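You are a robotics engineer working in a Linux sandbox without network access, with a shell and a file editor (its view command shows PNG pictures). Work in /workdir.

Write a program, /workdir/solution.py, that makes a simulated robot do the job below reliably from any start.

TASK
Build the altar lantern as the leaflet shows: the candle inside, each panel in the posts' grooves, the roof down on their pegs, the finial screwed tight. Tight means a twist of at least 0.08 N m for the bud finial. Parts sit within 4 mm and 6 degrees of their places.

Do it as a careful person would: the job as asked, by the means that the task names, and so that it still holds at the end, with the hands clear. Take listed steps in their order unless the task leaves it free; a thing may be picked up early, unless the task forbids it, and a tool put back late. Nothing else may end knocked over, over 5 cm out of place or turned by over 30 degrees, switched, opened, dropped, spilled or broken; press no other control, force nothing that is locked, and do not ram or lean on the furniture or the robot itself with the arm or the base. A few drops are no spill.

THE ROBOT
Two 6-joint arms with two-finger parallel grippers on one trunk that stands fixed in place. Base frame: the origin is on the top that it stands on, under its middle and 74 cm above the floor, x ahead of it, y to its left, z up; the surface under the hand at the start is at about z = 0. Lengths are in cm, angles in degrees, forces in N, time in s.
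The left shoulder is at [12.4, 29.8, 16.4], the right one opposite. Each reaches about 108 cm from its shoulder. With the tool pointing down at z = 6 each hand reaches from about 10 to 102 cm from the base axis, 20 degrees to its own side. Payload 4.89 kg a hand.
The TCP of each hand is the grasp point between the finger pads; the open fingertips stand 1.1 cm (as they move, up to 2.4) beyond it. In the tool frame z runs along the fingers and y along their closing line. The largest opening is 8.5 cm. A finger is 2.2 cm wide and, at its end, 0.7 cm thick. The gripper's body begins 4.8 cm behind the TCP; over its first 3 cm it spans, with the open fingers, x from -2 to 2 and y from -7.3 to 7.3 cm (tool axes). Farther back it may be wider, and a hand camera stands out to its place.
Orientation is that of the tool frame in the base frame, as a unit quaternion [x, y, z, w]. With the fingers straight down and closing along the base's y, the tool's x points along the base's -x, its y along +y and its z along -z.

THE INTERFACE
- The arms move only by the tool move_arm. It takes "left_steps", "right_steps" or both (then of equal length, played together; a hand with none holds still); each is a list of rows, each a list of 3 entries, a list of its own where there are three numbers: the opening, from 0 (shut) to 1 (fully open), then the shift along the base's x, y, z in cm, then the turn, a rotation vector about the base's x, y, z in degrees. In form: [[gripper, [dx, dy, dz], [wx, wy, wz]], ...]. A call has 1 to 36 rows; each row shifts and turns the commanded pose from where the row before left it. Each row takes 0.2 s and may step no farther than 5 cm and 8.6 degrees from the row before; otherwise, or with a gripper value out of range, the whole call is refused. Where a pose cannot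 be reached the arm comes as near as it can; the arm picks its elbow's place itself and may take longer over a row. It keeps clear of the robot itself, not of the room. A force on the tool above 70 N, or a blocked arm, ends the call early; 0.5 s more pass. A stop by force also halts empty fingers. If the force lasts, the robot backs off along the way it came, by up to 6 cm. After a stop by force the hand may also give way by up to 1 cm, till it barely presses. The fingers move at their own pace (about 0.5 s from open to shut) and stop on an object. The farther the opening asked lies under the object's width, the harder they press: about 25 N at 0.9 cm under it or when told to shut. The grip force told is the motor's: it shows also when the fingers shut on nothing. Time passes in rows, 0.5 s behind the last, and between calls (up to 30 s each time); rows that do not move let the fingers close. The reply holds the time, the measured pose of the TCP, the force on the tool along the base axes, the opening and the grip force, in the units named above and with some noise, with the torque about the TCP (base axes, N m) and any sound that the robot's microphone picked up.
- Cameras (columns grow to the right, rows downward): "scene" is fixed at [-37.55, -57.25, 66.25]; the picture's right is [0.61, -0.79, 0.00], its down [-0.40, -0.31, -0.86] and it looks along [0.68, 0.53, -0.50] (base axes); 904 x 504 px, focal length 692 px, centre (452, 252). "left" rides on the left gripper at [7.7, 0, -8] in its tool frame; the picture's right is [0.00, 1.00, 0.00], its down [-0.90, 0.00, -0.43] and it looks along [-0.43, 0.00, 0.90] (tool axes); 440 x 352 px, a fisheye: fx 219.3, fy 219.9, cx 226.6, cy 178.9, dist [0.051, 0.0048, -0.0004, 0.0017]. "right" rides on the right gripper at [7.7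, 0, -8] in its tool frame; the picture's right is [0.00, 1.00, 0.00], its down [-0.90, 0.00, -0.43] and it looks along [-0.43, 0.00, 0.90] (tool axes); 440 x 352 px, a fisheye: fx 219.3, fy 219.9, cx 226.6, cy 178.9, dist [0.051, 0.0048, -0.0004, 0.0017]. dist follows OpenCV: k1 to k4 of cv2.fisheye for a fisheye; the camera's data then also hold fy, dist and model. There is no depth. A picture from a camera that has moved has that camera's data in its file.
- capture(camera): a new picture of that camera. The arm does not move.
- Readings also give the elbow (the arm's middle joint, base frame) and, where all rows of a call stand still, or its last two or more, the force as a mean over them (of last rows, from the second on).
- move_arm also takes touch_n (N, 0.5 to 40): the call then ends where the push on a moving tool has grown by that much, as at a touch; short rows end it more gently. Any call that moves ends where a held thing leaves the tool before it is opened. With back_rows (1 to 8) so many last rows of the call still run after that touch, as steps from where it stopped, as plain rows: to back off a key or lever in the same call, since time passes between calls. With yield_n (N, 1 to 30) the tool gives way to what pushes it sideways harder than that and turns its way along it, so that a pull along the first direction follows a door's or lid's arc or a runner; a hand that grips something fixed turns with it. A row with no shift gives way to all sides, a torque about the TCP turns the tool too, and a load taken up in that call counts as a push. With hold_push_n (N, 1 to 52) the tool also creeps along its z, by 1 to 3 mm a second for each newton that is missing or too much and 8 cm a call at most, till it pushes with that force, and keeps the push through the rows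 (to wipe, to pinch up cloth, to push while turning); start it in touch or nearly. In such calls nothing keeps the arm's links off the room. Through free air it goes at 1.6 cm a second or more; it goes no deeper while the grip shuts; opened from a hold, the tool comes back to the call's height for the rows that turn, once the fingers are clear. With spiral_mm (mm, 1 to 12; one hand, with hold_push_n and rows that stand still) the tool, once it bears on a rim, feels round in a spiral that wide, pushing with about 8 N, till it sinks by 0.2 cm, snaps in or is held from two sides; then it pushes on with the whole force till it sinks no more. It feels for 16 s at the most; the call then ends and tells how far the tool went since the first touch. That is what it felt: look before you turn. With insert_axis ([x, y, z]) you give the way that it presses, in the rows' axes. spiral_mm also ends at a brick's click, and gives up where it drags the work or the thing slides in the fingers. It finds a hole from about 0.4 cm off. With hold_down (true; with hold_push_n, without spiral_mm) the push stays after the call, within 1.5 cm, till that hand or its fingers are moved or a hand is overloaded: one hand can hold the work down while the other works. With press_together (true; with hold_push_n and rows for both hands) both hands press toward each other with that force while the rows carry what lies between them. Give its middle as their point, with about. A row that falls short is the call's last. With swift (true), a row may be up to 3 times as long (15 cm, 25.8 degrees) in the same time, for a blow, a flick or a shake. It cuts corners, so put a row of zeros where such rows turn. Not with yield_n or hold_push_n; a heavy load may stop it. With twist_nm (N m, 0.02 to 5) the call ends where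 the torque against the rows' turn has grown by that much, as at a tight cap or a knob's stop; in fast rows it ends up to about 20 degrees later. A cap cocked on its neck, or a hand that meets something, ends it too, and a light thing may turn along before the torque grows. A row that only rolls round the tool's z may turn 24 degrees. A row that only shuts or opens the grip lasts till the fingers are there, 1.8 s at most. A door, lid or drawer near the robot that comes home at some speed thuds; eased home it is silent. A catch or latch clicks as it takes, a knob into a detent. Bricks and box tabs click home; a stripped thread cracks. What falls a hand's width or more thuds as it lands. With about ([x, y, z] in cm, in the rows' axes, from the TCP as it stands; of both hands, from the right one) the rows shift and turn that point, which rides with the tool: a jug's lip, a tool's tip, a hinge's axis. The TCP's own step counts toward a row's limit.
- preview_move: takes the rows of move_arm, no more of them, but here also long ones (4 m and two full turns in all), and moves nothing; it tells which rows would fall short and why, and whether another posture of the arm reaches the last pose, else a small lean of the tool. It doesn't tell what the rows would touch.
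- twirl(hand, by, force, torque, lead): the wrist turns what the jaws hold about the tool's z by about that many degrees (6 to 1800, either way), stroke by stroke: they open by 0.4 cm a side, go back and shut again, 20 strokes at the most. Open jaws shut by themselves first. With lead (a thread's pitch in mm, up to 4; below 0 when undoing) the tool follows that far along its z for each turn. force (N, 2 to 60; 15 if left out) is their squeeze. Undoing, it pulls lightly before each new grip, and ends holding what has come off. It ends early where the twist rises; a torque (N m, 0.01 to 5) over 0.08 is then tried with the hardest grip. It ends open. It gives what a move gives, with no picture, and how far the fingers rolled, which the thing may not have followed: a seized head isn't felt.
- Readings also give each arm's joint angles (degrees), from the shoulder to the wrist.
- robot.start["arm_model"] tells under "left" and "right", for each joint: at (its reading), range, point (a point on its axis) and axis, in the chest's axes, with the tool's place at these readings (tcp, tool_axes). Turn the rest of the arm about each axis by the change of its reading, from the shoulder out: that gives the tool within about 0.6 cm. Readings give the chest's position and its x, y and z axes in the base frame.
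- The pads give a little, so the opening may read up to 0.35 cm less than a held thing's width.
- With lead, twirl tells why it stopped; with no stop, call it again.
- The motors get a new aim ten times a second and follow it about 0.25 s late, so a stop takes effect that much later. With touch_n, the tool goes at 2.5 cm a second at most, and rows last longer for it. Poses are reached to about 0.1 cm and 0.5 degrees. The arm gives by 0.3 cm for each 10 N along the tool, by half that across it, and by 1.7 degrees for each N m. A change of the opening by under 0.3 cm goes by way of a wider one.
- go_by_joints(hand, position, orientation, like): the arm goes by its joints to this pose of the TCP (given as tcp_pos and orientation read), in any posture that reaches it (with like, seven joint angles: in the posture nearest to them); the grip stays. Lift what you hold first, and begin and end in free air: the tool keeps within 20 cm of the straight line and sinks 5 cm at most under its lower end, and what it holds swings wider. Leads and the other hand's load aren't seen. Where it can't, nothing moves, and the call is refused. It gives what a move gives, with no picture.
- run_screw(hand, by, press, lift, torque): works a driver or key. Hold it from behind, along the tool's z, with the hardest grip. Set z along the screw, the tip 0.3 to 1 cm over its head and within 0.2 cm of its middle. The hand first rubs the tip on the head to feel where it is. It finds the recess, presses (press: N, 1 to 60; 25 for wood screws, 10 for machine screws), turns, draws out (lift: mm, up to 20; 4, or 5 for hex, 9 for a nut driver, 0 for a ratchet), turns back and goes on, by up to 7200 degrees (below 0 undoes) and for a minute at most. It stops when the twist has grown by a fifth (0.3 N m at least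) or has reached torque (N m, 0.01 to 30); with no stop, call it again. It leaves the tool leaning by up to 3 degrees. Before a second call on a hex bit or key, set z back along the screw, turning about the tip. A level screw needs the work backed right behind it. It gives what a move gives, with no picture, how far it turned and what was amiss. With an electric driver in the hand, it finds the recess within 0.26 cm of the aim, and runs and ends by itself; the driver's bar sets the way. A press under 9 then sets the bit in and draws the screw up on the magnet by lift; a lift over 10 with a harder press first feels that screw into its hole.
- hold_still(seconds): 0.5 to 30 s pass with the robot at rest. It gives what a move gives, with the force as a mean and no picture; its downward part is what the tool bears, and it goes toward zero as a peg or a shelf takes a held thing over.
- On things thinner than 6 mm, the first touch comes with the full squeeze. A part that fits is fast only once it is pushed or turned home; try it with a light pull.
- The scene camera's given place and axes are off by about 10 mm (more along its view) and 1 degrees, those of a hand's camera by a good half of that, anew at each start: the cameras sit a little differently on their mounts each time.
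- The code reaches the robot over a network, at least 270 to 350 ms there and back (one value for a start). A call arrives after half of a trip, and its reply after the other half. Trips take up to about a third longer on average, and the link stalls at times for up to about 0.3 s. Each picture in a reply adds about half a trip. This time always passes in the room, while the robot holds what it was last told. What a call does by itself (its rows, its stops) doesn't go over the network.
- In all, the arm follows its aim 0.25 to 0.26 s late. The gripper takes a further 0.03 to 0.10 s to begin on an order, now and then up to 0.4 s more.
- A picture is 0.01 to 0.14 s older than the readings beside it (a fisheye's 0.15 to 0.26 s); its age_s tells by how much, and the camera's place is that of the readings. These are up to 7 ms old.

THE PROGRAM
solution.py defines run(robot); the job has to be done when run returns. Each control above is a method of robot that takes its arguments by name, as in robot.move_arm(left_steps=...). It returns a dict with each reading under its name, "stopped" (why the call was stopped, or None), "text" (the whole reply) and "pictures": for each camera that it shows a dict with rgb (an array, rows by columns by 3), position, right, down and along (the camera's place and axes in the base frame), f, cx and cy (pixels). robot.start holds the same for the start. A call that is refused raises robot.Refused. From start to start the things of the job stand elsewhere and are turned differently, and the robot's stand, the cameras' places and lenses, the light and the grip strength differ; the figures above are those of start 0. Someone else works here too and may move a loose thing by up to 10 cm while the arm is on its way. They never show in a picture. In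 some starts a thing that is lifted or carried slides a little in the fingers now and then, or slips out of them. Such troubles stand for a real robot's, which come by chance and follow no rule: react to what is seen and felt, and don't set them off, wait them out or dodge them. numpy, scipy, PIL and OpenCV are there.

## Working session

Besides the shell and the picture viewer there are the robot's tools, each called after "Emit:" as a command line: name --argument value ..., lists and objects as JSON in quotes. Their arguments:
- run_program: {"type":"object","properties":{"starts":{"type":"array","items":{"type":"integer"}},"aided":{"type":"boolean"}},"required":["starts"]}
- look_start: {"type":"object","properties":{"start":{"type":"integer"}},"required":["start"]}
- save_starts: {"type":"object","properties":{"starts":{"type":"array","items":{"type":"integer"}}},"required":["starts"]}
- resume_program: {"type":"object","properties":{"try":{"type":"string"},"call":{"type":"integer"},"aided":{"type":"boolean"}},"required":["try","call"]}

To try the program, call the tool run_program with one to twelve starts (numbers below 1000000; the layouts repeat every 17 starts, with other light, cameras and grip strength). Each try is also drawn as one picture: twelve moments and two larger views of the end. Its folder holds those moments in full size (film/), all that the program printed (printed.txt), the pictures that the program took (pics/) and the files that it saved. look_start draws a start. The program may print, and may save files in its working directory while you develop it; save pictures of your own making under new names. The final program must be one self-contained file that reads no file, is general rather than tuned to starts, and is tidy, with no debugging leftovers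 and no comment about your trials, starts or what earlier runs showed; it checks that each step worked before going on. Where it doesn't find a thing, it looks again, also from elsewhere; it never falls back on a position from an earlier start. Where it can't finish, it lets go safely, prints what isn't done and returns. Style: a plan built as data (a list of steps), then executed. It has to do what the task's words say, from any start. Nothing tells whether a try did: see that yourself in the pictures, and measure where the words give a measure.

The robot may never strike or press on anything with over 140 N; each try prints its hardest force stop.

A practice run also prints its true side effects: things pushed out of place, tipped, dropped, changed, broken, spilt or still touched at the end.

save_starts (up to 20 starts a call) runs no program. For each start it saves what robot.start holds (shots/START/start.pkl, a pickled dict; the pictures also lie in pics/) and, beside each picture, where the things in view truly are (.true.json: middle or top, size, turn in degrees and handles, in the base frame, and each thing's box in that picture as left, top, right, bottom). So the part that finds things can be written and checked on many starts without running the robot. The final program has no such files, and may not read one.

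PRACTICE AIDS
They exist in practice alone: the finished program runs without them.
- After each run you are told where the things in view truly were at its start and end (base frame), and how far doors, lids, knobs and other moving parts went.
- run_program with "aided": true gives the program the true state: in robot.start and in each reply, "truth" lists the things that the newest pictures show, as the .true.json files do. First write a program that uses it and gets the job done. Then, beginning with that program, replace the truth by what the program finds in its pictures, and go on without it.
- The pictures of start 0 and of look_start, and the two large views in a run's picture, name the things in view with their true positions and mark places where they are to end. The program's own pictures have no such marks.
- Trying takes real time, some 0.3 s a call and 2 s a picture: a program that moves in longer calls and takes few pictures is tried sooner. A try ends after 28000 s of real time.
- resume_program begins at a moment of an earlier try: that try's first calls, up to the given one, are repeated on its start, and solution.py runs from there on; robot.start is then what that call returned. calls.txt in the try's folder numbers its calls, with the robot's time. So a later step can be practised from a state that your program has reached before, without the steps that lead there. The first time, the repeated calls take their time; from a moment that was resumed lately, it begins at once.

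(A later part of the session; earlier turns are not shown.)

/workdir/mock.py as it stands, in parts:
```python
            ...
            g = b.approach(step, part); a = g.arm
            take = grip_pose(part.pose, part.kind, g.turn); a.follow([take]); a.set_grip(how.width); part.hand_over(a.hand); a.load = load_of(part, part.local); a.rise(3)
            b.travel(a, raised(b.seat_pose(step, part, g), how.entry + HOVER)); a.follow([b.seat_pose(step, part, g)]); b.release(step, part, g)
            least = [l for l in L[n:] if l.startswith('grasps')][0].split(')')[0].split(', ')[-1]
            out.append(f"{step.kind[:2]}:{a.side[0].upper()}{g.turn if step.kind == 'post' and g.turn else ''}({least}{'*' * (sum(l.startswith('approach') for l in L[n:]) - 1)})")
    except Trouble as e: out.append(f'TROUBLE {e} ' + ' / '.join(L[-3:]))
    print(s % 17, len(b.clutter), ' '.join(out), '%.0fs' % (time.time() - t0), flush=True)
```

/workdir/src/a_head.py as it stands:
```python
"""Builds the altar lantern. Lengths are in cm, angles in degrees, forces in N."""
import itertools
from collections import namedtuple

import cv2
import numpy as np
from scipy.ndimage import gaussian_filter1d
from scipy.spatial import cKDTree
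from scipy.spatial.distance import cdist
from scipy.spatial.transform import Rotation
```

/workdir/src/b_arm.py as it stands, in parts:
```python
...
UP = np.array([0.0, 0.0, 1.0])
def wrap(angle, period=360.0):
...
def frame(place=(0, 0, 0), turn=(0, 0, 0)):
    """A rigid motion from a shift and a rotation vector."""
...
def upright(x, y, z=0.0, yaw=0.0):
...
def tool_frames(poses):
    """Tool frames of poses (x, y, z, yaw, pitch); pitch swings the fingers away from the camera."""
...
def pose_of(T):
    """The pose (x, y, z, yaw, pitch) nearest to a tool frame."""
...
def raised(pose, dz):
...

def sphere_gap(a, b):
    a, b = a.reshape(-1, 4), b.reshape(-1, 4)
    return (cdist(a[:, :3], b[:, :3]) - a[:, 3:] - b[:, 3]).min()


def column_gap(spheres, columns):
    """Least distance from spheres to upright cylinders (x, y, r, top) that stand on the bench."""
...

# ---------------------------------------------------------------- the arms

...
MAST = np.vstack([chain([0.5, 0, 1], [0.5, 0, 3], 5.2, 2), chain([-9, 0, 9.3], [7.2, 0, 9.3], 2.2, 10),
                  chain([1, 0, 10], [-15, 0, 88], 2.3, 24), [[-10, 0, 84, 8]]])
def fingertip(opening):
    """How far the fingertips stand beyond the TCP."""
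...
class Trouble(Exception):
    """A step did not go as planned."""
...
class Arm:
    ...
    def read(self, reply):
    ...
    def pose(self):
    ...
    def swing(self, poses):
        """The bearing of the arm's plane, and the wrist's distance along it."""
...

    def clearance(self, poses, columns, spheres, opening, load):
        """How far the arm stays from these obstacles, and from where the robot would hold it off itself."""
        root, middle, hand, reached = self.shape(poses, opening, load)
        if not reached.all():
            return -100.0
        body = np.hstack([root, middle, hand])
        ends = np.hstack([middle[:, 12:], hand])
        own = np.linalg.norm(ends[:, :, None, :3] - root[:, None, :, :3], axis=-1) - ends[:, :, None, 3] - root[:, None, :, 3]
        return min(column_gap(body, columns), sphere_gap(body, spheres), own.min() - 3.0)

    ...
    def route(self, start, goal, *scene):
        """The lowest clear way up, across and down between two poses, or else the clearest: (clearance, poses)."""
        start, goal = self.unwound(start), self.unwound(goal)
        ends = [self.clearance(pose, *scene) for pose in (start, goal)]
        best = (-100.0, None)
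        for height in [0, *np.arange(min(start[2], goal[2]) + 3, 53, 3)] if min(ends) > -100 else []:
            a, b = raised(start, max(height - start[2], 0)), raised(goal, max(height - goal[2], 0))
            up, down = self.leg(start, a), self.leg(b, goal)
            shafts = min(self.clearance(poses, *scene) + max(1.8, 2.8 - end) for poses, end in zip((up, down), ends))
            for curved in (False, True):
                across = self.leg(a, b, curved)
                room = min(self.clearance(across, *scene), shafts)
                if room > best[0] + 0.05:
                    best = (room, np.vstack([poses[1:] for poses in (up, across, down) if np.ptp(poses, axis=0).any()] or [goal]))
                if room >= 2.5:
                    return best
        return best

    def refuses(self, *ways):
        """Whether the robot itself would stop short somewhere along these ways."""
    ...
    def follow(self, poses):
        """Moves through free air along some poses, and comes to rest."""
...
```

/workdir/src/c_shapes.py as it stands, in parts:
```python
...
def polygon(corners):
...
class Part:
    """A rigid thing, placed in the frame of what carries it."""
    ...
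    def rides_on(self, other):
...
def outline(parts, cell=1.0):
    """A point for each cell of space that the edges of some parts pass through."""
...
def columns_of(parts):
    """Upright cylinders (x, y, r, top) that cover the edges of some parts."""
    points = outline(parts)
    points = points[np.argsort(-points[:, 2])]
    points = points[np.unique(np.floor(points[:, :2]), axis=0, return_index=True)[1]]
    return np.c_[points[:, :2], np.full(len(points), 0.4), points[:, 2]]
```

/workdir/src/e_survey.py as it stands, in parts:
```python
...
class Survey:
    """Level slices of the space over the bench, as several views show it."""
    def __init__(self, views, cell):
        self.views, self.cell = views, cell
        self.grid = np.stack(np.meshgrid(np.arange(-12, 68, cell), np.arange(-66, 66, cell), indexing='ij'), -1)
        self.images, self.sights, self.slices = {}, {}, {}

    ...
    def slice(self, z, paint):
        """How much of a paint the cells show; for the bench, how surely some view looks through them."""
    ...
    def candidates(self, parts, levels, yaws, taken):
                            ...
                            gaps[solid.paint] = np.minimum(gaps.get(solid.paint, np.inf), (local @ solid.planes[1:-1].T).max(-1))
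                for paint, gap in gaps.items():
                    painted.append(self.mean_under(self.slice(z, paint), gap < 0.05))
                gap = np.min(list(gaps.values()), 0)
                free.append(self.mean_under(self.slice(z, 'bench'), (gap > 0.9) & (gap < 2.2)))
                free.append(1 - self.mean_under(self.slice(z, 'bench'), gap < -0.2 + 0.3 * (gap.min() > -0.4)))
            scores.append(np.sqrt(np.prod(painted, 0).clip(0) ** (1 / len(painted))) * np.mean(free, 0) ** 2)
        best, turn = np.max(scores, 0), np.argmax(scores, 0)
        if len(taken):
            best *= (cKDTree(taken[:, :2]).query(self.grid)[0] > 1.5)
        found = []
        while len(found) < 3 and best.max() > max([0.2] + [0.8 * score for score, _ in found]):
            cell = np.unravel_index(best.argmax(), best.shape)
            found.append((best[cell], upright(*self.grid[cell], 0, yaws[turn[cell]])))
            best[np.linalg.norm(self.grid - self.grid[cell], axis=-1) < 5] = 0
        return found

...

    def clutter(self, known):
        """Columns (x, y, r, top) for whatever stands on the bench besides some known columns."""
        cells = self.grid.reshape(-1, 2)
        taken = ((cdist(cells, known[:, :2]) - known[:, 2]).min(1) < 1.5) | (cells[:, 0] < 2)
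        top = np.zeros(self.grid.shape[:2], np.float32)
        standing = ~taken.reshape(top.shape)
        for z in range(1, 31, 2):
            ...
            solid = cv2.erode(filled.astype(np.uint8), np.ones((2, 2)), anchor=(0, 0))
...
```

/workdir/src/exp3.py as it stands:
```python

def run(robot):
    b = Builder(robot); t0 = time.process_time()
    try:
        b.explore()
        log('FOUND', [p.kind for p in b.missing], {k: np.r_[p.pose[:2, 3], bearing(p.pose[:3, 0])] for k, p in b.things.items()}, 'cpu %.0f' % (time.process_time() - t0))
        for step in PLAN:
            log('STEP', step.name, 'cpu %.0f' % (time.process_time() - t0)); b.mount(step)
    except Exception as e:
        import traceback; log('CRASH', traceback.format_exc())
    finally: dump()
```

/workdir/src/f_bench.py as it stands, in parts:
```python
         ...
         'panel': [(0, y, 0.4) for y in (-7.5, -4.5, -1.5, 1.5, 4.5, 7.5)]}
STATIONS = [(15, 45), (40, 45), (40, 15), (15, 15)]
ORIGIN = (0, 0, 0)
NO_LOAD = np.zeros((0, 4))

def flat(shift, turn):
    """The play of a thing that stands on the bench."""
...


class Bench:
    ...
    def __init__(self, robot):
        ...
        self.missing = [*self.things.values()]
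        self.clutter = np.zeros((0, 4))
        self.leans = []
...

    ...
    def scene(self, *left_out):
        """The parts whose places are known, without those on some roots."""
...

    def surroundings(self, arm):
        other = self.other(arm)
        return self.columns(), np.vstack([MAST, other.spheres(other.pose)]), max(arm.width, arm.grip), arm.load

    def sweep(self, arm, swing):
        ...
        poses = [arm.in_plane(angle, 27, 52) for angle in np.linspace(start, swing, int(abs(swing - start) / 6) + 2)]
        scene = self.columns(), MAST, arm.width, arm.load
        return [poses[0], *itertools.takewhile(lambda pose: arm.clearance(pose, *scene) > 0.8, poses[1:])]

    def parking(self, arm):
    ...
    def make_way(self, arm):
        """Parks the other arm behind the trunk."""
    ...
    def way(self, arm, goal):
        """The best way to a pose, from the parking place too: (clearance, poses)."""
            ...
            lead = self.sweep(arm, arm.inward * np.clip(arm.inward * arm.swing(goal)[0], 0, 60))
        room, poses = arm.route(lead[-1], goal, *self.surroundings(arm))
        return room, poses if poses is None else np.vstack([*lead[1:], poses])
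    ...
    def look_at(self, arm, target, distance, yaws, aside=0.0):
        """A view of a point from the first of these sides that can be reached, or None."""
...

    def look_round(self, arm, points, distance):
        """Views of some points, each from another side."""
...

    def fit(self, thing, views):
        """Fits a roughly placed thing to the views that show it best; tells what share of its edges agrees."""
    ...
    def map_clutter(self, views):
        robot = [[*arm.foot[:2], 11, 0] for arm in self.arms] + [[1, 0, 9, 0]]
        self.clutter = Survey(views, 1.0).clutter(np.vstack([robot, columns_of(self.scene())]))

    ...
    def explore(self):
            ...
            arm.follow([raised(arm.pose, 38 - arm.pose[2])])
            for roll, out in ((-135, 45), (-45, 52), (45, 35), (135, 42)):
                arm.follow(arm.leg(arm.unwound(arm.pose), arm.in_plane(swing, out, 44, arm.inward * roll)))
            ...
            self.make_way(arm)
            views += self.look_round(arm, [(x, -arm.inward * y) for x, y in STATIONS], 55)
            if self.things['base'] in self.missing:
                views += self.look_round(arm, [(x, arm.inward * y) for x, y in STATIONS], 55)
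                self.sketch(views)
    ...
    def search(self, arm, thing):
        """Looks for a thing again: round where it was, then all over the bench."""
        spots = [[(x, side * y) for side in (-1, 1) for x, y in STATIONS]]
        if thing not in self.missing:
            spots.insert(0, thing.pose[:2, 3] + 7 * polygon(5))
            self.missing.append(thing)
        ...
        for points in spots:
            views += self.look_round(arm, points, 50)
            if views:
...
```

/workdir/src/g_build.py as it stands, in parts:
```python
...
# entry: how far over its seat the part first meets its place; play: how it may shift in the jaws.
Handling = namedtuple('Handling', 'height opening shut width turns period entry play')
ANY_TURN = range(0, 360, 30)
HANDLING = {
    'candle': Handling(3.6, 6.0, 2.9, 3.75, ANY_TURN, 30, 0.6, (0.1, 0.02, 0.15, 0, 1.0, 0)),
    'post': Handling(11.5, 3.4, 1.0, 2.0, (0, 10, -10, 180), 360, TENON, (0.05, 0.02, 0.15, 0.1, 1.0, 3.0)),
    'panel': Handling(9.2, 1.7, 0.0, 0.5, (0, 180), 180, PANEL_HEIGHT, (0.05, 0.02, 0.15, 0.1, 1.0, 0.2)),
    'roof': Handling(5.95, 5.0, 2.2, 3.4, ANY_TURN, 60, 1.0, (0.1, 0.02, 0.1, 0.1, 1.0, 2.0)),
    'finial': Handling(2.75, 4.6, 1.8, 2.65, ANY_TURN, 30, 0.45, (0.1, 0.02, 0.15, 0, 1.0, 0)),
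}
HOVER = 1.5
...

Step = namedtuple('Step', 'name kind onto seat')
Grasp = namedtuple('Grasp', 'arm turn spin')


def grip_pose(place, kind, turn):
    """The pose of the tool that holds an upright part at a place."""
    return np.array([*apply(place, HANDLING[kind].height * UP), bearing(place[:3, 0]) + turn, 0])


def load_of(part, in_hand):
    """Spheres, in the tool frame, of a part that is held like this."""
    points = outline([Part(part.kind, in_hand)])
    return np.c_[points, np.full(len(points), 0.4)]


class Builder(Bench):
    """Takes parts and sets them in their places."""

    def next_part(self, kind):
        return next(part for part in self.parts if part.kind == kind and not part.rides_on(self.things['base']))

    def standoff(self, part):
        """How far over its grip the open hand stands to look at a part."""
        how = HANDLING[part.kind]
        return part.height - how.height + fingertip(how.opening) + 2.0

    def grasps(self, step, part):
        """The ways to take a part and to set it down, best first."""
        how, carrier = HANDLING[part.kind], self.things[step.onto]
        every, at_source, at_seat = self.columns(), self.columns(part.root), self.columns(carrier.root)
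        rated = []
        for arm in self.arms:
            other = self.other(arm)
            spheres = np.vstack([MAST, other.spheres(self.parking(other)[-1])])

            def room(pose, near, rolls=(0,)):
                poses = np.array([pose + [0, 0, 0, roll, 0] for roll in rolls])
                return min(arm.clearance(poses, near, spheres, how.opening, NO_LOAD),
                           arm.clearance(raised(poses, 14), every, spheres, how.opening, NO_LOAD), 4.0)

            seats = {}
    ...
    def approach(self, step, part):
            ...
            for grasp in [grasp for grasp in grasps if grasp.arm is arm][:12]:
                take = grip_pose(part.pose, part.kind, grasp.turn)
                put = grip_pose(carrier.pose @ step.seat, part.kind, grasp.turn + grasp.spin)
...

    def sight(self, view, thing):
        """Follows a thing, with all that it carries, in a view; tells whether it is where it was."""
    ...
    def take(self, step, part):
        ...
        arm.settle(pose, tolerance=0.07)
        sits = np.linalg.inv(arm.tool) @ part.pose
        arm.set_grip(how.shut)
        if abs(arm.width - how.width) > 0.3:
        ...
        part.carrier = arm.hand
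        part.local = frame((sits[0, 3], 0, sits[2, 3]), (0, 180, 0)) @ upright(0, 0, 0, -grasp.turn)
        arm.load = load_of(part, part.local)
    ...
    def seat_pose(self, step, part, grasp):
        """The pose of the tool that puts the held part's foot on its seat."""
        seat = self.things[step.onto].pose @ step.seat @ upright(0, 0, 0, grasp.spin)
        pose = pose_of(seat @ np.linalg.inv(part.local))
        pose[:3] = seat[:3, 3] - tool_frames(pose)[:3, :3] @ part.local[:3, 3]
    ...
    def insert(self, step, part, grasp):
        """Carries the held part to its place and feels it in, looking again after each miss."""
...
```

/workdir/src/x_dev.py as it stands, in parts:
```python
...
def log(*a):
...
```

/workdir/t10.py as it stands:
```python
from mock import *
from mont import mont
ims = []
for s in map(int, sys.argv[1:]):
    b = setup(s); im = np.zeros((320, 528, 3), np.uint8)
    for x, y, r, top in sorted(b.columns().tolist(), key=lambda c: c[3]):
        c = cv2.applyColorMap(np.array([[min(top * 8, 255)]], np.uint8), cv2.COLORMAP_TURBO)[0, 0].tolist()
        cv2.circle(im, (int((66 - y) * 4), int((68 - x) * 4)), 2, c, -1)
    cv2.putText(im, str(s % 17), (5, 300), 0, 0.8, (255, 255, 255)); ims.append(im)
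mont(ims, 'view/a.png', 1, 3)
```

View /workdir/view/a.png

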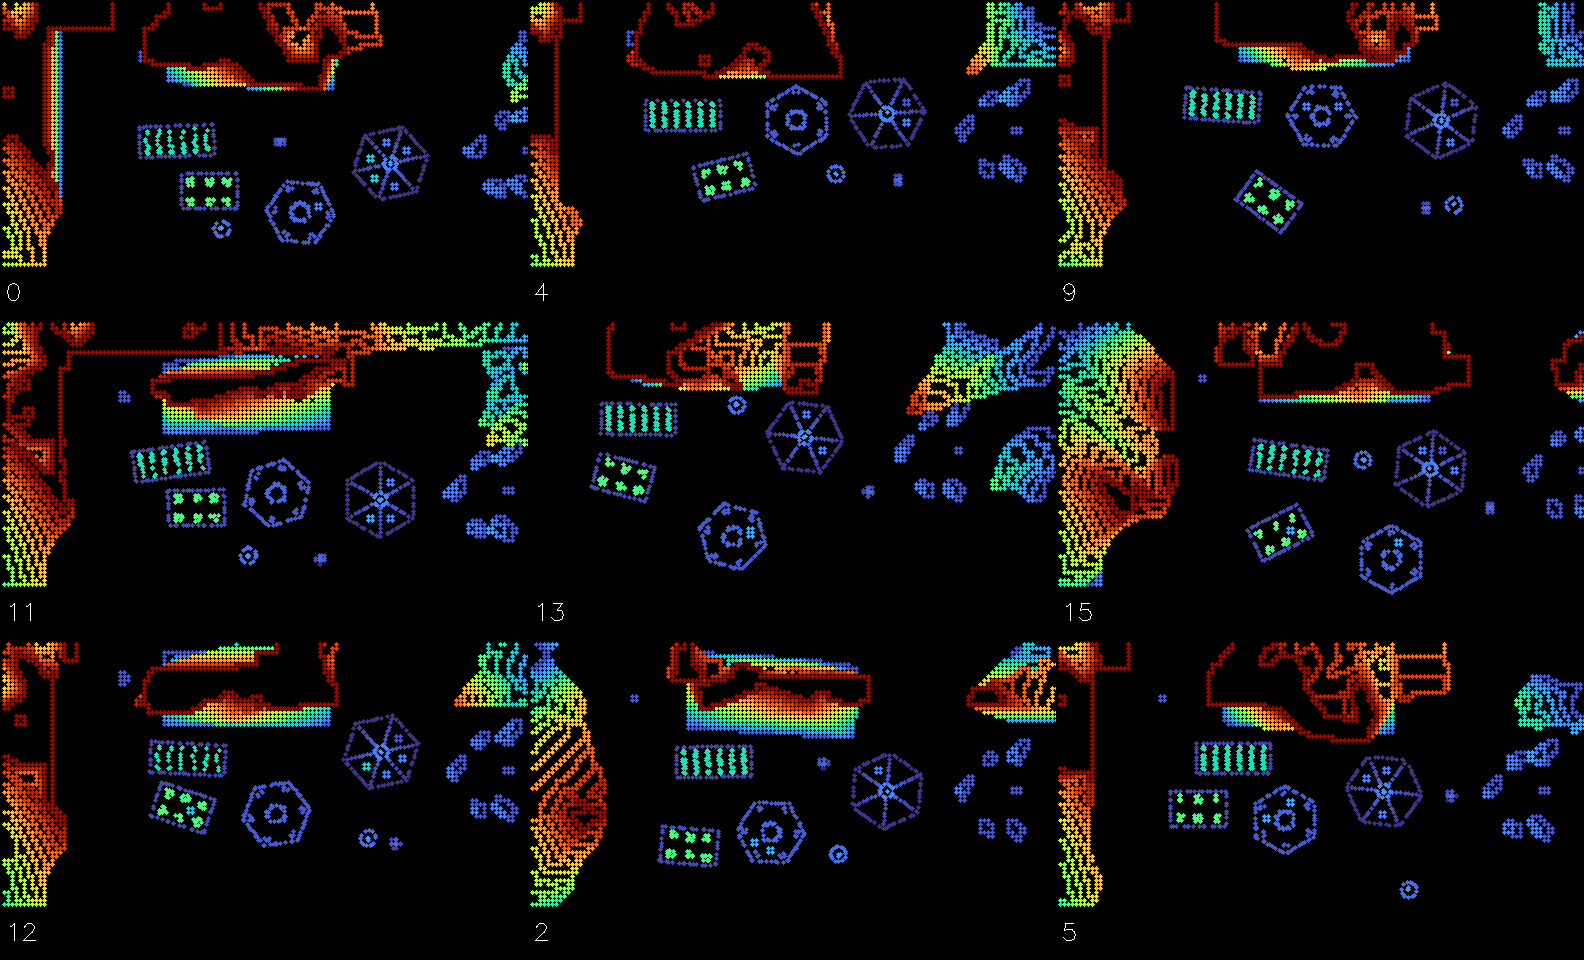

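```bash
cd /workdir && python3 - <<'EOF'
import re
s = open('src/b_arm.py').read()
a = s.index("def sphere_gap"); b = s.index("# ---------------------------------------------------------------- the arms")
s = s[:a] + '''class Obstacles:
    """Thin columns (x, y, top) that stand on the bench, and spheres (x, y, z, r)."""

    def __init__(self, columns, spheres):
        points = np.vstack([columns - drop * UP for drop in np.arange(0, 90, 1.5)])
        self.tree, self.spheres = cKDTree(points[points[:, 2] > 0]), spheres

    def gap(self, spheres):
        centres, radii = spheres[..., :3].reshape(-1, 3), spheres[..., 3].ravel()
        to_columns = self.tree.query(centres, distance_upper_bound=12)[0] - 0.4
        to_spheres = (cdist(centres, self.spheres[:, :3]) - self.spheres[:, 3]).min(1)
        return (np.minimum(to_columns, to_spheres) - radii).min()


''' + s[b:]
s = s.replace("def clearance(self, poses, columns, spheres, opening, load):", "def clearance(self, poses, obstacles, opening, load):")
s = s.replace("return min(column_gap(body, columns), sphere_gap(body, spheres), own.min() - 3.0)", "return min(obstacles.gap(body), own.min() - 3.0)")
s = s.replace("min(start[2], goal[2]) + 3, 53, 3)]", "min(start[2], goal[2]) + 4, 53, 4)]")
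s = s.replace("""            for curved in (False, True):
                across""", """            for curved in (False, True) if shafts > best[0] else ():
                across""")
open('src/b_arm.py', 'w').write(s)

s = open('src/c_shapes.py').read()
s = s.replace('"""Upright cylinders (x, y, r, top) that cover the edges of some parts."""', '"""Columns (x, y, top) under the edges of some parts."""')
s = s.replace('''    points = points[np.unique(np.floor(points[:, :2]), axis=0, return_index=True)[1]]
    return np.c_[points[:, :2], np.full(len(points), 0.4), points[:, 2]]
''', '''    return points[np.unique(np.floor(points[:, :2]), axis=0, return_index=True)[1]]
''')
open('src/c_shapes.py', 'w').write(s)

s = open('src/e_survey.py').read()
a = s.index("        if len(taken):"); b = s.index("        found = []")
s = s[:a] + "        best[self.footprint(taken)] = 0\n" + s[b:]
a = s.index("    def clutter(self")
s = s[:a] + '''    def footprint(self, columns):
        """The cells under and between some columns."""
        return binary_fill_holes(cKDTree(columns[:, :2]).query(self.grid)[0] < 1.6)

    def clutter(self, known, feet):
        """Columns (x, y, top) for what stands on the bench besides known columns and the robot, and for the wall."""
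        x = self.grid[..., 0]
        other = ~self.footprint(known) & (cKDTree(feet).query(self.grid)[0] > 11) & (x > 2)
        top, standing = np.zeros(x.shape, np.float32), other
        for z in range(1, 31, 2):
            filled = standing & (self.slice(z, 'bench') < 0.5) & (self.sight(z)[1].sum(0) >= 2)
            filled = binary_opening(filled, np.ones((2, 2)))
            top[filled] = z + 2
            standing = binary_dilation(filled, np.ones((3, 3))) & other
        # No view passes close before the leaflet, which leans back; it rises no steeper than this.
        for row in range(1, len(top)):
            top[row] = np.minimum(top[row], top[row - 1] + 2.5 * self.cell + 1.5 * (top[row - 1] == 0))
        wall = x[(self.slice(1, 'bench') > 0.5).sum(1) > 8].max()
        top[x >= wall] = 90
        outer = top > cv2.erode(top, np.ones((3, 3)))
        return np.c_[self.grid[outer], top[outer]]
'''
s = s.replace("np.arange(-12, 68, cell)", "np.arange(-12, 72, cell)")
open('src/e_survey.py', 'w').write(s)
s = open('src/a_head.py').read()
s = s.replace("import gaussian_filter1d", "import binary_dilation, binary_fill_holes, binary_opening, gaussian_filter1d")
open('src/a_head.py', 'w').write(s)

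s = open('src/f_bench.py').read()
s = s.replace("STATIONS = [(15, 45), (40, 45), (40, 15), (15, 15)]", "STATIONS = [(25, 45, 80), (18, 38, 170), (15, 10, 190), (42, 8, -70), (42, 25, 10)]")
s = s.replace("self.clutter = np.zeros((0, 4))", "self.clutter = np.zeros((0, 3))")
s = s.replace("return self.columns(), np.vstack([MAST, other.spheres(other.pose)]), max(arm.width, arm.grip), arm.load", "return Obstacles(self.columns(), np.vstack([MAST, other.spheres(other.pose)]))")
s = s.replace("scene = self.columns(), MAST, arm.width, arm.load", "scene = Obstacles(self.columns(), MAST), arm.width, arm.load")
s = s.replace("arm.route(lead[-1], goal, *self.surroundings(arm))", "arm.route(lead[-1], goal, self.surroundings(arm), max(arm.width, arm.grip), arm.load)")
a = s.index("    def look_round"); b = s.index("    def fit(")
s = s[:a] + '''    def look_round(self, arm, stations, distance):
        """Views of points on the bench, each (x, y, yaw) from about that side."""
        views = [self.look_at(arm, np.array([x, y, 0]), distance, yaw + np.array([0, 30, -30, 60, -60])) for x, y, yaw in stations]
        return [view for view in views if view]

''' + s[b:]
s = s.replace('''        robot = [[*arm.foot[:2], 11, 0] for arm in self.arms] + [[1, 0, 9, 0]]
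        self.clutter = Survey(views, 1.0).clutter(np.vstack([robot, columns_of(self.scene())]))''', '''        feet = [arm.foot[:2] for arm in self.arms] + [MAST[0, :2]]
        self.clutter = Survey(views, 1.0).clutter(columns_of(self.scene()), feet)''')
s = s.replace("[(x, -arm.inward * y) for x, y in STATIONS], 55", "stations(-arm.inward), 55").replace("[(x, arm.inward * y) for x, y in STATIONS], 55", "stations(arm.inward), 55")
s = s.replace("spots = [[(x, side * y) for side in (-1, 1) for x, y in STATIONS]]", "spots = [stations(1) + stations(-1)]")
s = s.replace("spots.insert(0, thing.pose[:2, 3] + 7 * polygon(5))", "spots.insert(0, [(*thing.pose[:2, 3], yaw) for yaw in range(-135, 180, 90)])")
s = s.replace("self.look_round(arm, points, 50)", "self.look_round(arm, points, 48)")
s = s.replace('''def flat(shift''', '''def stations(side):
    """Points from which to look over the left (1) or the right (-1) half of the bench."""
    return [(x, side * y, side * yaw) for x, y, yaw in STATIONS]


def flat(shift''')
s = s.replace("((-135, 45), (-45, 52), (45, 35), (135, 42))", "((-135, 40), (-45, 45), (45, 34), (135, 42))")
open('src/f_bench.py', 'w').write(s)

s = open('src/g_build.py').read()
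a = s.index("Step = namedtuple"); b = s.index("    def sight(self")
s = s[:a] + '''Step = namedtuple('Step', 'name kind onto seat')
Grasp = namedtuple('Grasp', 'arm turn pitch spin')


def grip_pose(place, kind, grasp):
    """The pose of the tool that holds a part at a place."""
    return pose_of(place @ tool_frames([0, 0, HANDLING[kind].height + 0.012 * abs(grasp.pitch), grasp.turn, grasp.pitch]))


def load_of(part, in_hand):
    """Spheres, in the tool frame, of a part that is held like this."""
    points = outline([Part(part.kind, in_hand)], 1.5)
    return np.c_[points, np.full(len(points), 0.4)]


class Builder(Bench):
    """Takes parts and sets them in their places."""

    def next_part(self, kind):
        return next(part for part in self.parts if part.kind == kind and not part.rides_on(self.things['base']))

    def standoff(self, part):
        """How far over its grip the open hand stands to look at a part."""
        how = HANDLING[part.kind]
        return part.height - how.height + fingertip(how.opening) + 2.0

    def seat(self, step, grasp):
        return self.things[step.onto].pose @ step.seat @ upright(0, 0, 0, grasp.spin)

    def grasps(self, step, part):
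        """The ways to take a part and to set it down, best first."""
        how = HANDLING[part.kind]
        columns = [self.columns(*left_out) for left_out in ([], [part.root], [self.things['base']])]
        rated = []
        for arm in self.arms:
            other = self.other(arm)
            spheres = np.vstack([MAST, other.spheres(self.parking(other)[-1])])
            every, by_source, by_seat = [Obstacles(each, spheres) for each in columns]
            known = {}

            def room(pose, near):
                key = (near, *np.round(tool_frames(pose), 3).ravel())
                if key not in known:
                    known[key] = min(arm.clearance(pose, near, how.opening, NO_LOAD),
                                     arm.clearance(raised(pose, 14), every, how.opening, NO_LOAD), 3.0)
                return known[key]

            for turn, pitch, spin in itertools.product(how.turns, how.pitches, range(0, 360, how.period)):
                grasp = Grasp(arm, turn, pitch, spin)
                take, put = grip_pose(part.pose, part.kind, grasp), grip_pose(self.seat(step, grasp), part.kind, grasp)
                least = min(room(take, by_source), room(put, by_seat))
                if least > 0.3:
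                    rolls = np.array([wrap(pose[3] - arm.swing(pose)[0]) for pose in (take, put)])
                    awkward = abs(pitch) / 10 + (how.turns.index(turn) * 0.6 if part.kind == 'post' else 0)
                    cost = (np.abs(rolls).sum() + np.ptp(rolls)) / 600 + 1.5 * (arm is not self.active) + awkward
                    rated.append((cost - least, least, grasp))
        rated.sort(key=lambda entry: entry[0])
        log('grasps', step.name, [(g.arm.side[0], *g[1:], round(float(least), 1)) for _, least, g in rated[:3]], len(rated))
        return [grasp for _, _, grasp in rated]

    def approach(self, step, part):
        """Brings the open hand over a part by the best grasp whose whole way is clear; returns that grasp."""
        how = HANDLING[part.kind]
        grasps = self.grasps(step, part)
        for arm in dict.fromkeys(grasp.arm for grasp in grasps):
            self.make_way(arm)
            arm.grip = how.opening
            for grasp in [grasp for grasp in grasps if grasp.arm is arm][:12]:
                take, put = grip_pose(part.pose, part.kind, grasp), grip_pose(self.seat(step, grasp), part.kind, grasp)
                room, there = self.way(arm, raised(take, self.standoff(part)))
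                load = load_of(part, np.linalg.inv(tool_frames(take)) @ part.pose)
                spare, over = arm.route(raised(take, 3), raised(put, how.entry + HOVER), self.surroundings(arm, part), how.width, load)
                log('approach', arm.side, grasp[1:], 'room %.1f %.1f' % (room, spare))
                if min(room, spare) > 0.5 and not arm.refuses(there, [take], over, [put]):
                    arm.follow(there)
                    return grasp
        raise Trouble('no arm can take it to its place')

''' + s[b:]
s = s.replace("'height opening shut width turns period entry play'", "'height opening shut width turns pitches period entry play'")
s = s.replace("ANY_TURN, 30, 0.6", "ANY_TURN, (0, 20), 30, 0.6").replace("(0, 10, -10, 180), 360", "(0, 10, -10, 180), (0, 15), 360").replace("(0, 180), 180", "(0, 180), (0, 15), 180").replace("ANY_TURN, 60", "ANY_TURN, (0,), 60").replace("ANY_TURN, 30, 0.45", "ANY_TURN, (0, 20), 30, 0.45")
s = s.replace("grip_pose(part.pose, part.kind, grasp.turn)", "grip_pose(part.pose, part.kind, grasp)")
s = s.replace("part.local = frame((sits[0, 3], 0, sits[2, 3]), (0, 180, 0)) @ upright(0, 0, 0, -grasp.turn)", "part.local = np.linalg.inv(tool_frames(pose)) @ held_at\n        part.local[[0, 2], 3] = sits[[0, 2], 3]")
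s = s.replace("        sits = np.linalg.inv(arm.tool) @ part.pose\n", "        held_at = part.pose\n        sits = np.linalg.inv(arm.tool) @ held_at\n")
s = s.replace("seat = self.things[step.onto].pose @ step.seat @ upright(0, 0, 0, grasp.spin)\n        pose", "seat = self.seat(step, grasp)\n        pose")
open('src/g_build.py', 'w').write(s)
s = open('src/f_bench.py').read()
s = s.replace("def surroundings(self, arm):", "def surroundings(self, arm, *left_out):").replace("return Obstacles(self.columns(), np.vstack", "return Obstacles(self.columns(*left_out), np.vstack")
open('src/f_bench.py', 'w').write(s)
s = open('mock.py').read()
s = s.replace("grip_pose(part.pose, part.kind, g.turn)", "grip_pose(part.pose, part.kind, g)").replace("{g.turn if step.kind == 'post' and g.turn else ''}", "{g.turn if step.kind == 'post' and g.turn else ''}{'p' if g.pitch else ''}")
s = s.replace("print(s % 17, len(b.clutter),", "print(s % 17, 'wall', b.clutter[b.clutter[:, 2] > 80, 0].min(),").replace("[-3:]", "[-1:]")
open('mock.py', 'w').write(s)
s = open('t10.py').read().replace("x, y, r, top", "x, y, top").replace("c[3]", "c[2]"); open('t10.py', 'w').write(s)
EOF
./build.sh src/exp3.py; rm /tmp/clutter*; export OMP_NUM_THREADS=1 OPENBLAS_NUM_THREADS=1; (timeout 550 python3 mock.py 17 18 19 20 21 22 23 24 25 > /tmp/m1 2>&1 & timeout 550 python3 mock.py 26 27 28 29 30 31 32 33 > /tmp/m2 2>&1; wait); cat /tmp/m1 /tmp/m2 | cut -c1-300
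```

```text
0 wall 68.0 ca:L(2.2) po:L(3.0) po:L(3.0) po:L(3.0) po:L(3.0) po:L(2.2) po:L(3.0) pa:L(3.0) pa:L(3.0) pa:L(3.0) pa:L(2.6) pa:L(3.0) pa:L(3.0) ro:L(3.0) fi:L(3.0) 30s
1 wall 68.0 ca:L(3.0) po:L(1.8) po:L(3.0) po:L(3.0) po:L(3.0) po:L(3.0) po:L-10(3.0) pa:L(3.0) pa:L(3.0) pa:L(3.0) pa:L(3.0) pa:L(3.0) pa:L(3.0) ro:L(3.0) fi:L(3.0) 30s
2 wall 68.0 ca:L(3.0) po:R(3.0) po:R(3.0) po:R(3.0) po:R(3.0) po:R(3.0) po:R(3.0) pa:R(3.0) pa:R(3.0) pa:R(3.0) pa:R(3.0) pa:R(3.0) pa:R(3.0) ro:R(3.0) fi:R(3.0) 28s
3 wall 71.0 ca:L(3.0) po:L(3.0) po:L(3.0) po:R(3.0) po:R(3.0) po:R(3.0) po:R(3.0) pa:R(1.1) pa:R(3.0) pa:R(3.0) pa:R(3.0) pa:R(3.0) pa:R(3.0) ro:R(3.0) fi:R(3.0) 30s
4 wall 71.0 ca:L(3.0) po:L(3.0) po:L(3.0) po:L(3.0) po:L(3.0) po:L(3.0) po:L(3.0) pa:L(3.0) pa:L(3.0) pa:L(3.0) pa:L(3.0) pa:L(3.0) pa:L(3.0) ro:L(3.0) fi:L(3.0) 28s
5 wall 68.0 ca:L(3.0) po:R(3.0) po:R10(3.0) po:R(3.0) po:R(3.0) po:R(3.0) po:R(3.0) pa:R(3.0) pa:R(3.0) pa:R(3.0) pa:R(3.0) pa:R(3.0) pa:R(3.0) ro:R(3.0) fi:L(3.0) 25s
6 wall 68.0 ca:L(2.6) po:L(3.0) po:L(3.0) po:R(3.0) po:R(3.0) po:R(3.0) po:R(3.0) pa:R(3.0) pa:R(3.0) pa:R(3.0) pa:R(3.0) pa:R(3.0) pa:R(3.0) ro:R(3.0) fi:L(3.0) 27s
7 wall 68.0 ca:L(3.0) po:L(3.0) po:L(3.0) po:L(3.0) po:L(3.0) po:L(3.0) po:L(3.0) pa:L(3.0) pa:L(3.0) pa:L(3.0) pa:L(3.0) pa:L(1.9) pa:R(3.0) ro:R(3.0) fi:L(3.0) 28s
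8 wall 71.0 ca:L(3.0) po:L(3.0) po:L(2.5) po:L(2.9) po:L(3.0) po:L(3.0) po:L-10(3.0) pa:L(3.0) pa:L(3.0) pa:L(3.0) pa:L(3.0) pa:L(3.0) pa:L(3.0) ro:L(3.0) fi:L(3.0) 27s
9 wall 71.0 ca:L(3.0) po:L(3.0) po:L(3.0) po:L10(3.0) po:L(3.0) po:L(3.0) po:L(3.0) pa:L(3.0) pa:L(3.0) pa:L(3.0) pa:L(3.0) pa:L(3.0) pa:L(3.0) ro:L(3.0) fi:L(3.0) 30s
10 wall 71.0 ca:L(3.0) po:L(3.0) po:L(3.0) po:L(3.0) po:L(3.0) po:L(3.0) po:L(3.0) pa:L(3.0) pa:L(3.0) pa:L(3.0) pa:L(3.0) pa:L(3.0) pa:L(2.0) ro:L(3.0) fi:L(3.0) 29s
11 wall 63.0 ca:Lp(1.2) po:L(3.0) po:L(3.0) po:L10(2.7) po:L(3.0) po:L(3.0) po:L(3.0) pa:L(3.0) pa:L(3.0) pa:L(3.0) pa:L(3.0) pa:L(3.0) pa:L(3.0) ro:L(3.0) fi:L(2.2) 31s
12 wall 71.0 ca:L(3.0) po:L(3.0) po:L(3.0) po:L(2.5) po:L(3.0) po:L(3.0) po:L(3.0) pa:L(3.0) pa:L(3.0) pa:L(3.0) pa:L(3.0) pa:L(3.0) pa:L(3.0) ro:L(3.0) fi:L(3.0) 25s
13 wall 71.0 ca:L(2.2) po:R10(3.0) po:L(0.4) po:L(1.3) po:L(2.6) po:L10(1.2) po:L(2.0) pa:R(3.0) pa:Rp(3.0****) pa:Rp(3.0*) pa:L(1.0) pa:L(1.1) pa:L(0.7) ro:L(3.0) fi:L(3.0) 40s
14 wall 68.0 ca:R(3.0) po:R(3.0) po:R(3.0) po:R(3.0) po:R(3.0) po:R(3.0) po:R(3.0) pa:R(3.0) pa:R(3.0) pa:R(3.0) pa:R(3.0) pa:R(3.0) pa:R(3.0) ro:R(3.0) fi:L(3.0) 29s
15 wall 68.0 ca:L(3.0) po:R(3.0) po:R(3.0) po:L(3.0) po:L(3.0) po:L(3.0) po:L(3.0) pa:R(3.0) pa:R(2.5) pa:L(3.0) pa:L(3.0) pa:L(3.0) pa:L(2.2) ro:L(3.0) fi:L(0.9) 31s
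16 wall 71.0 ca:L(3.0) po:L(3.0) po:L(2.6) po:R-10(3.0) po:R(3.0) po:R(3.0) po:R(3.0) pa:R(3.0) pa:R(3.0) pa:R(3.0) pa:Rp(3.0) pa:L(3.0) pa:L(3.0) ro:L(3.0) fi:Lp(1.7) 29s
```

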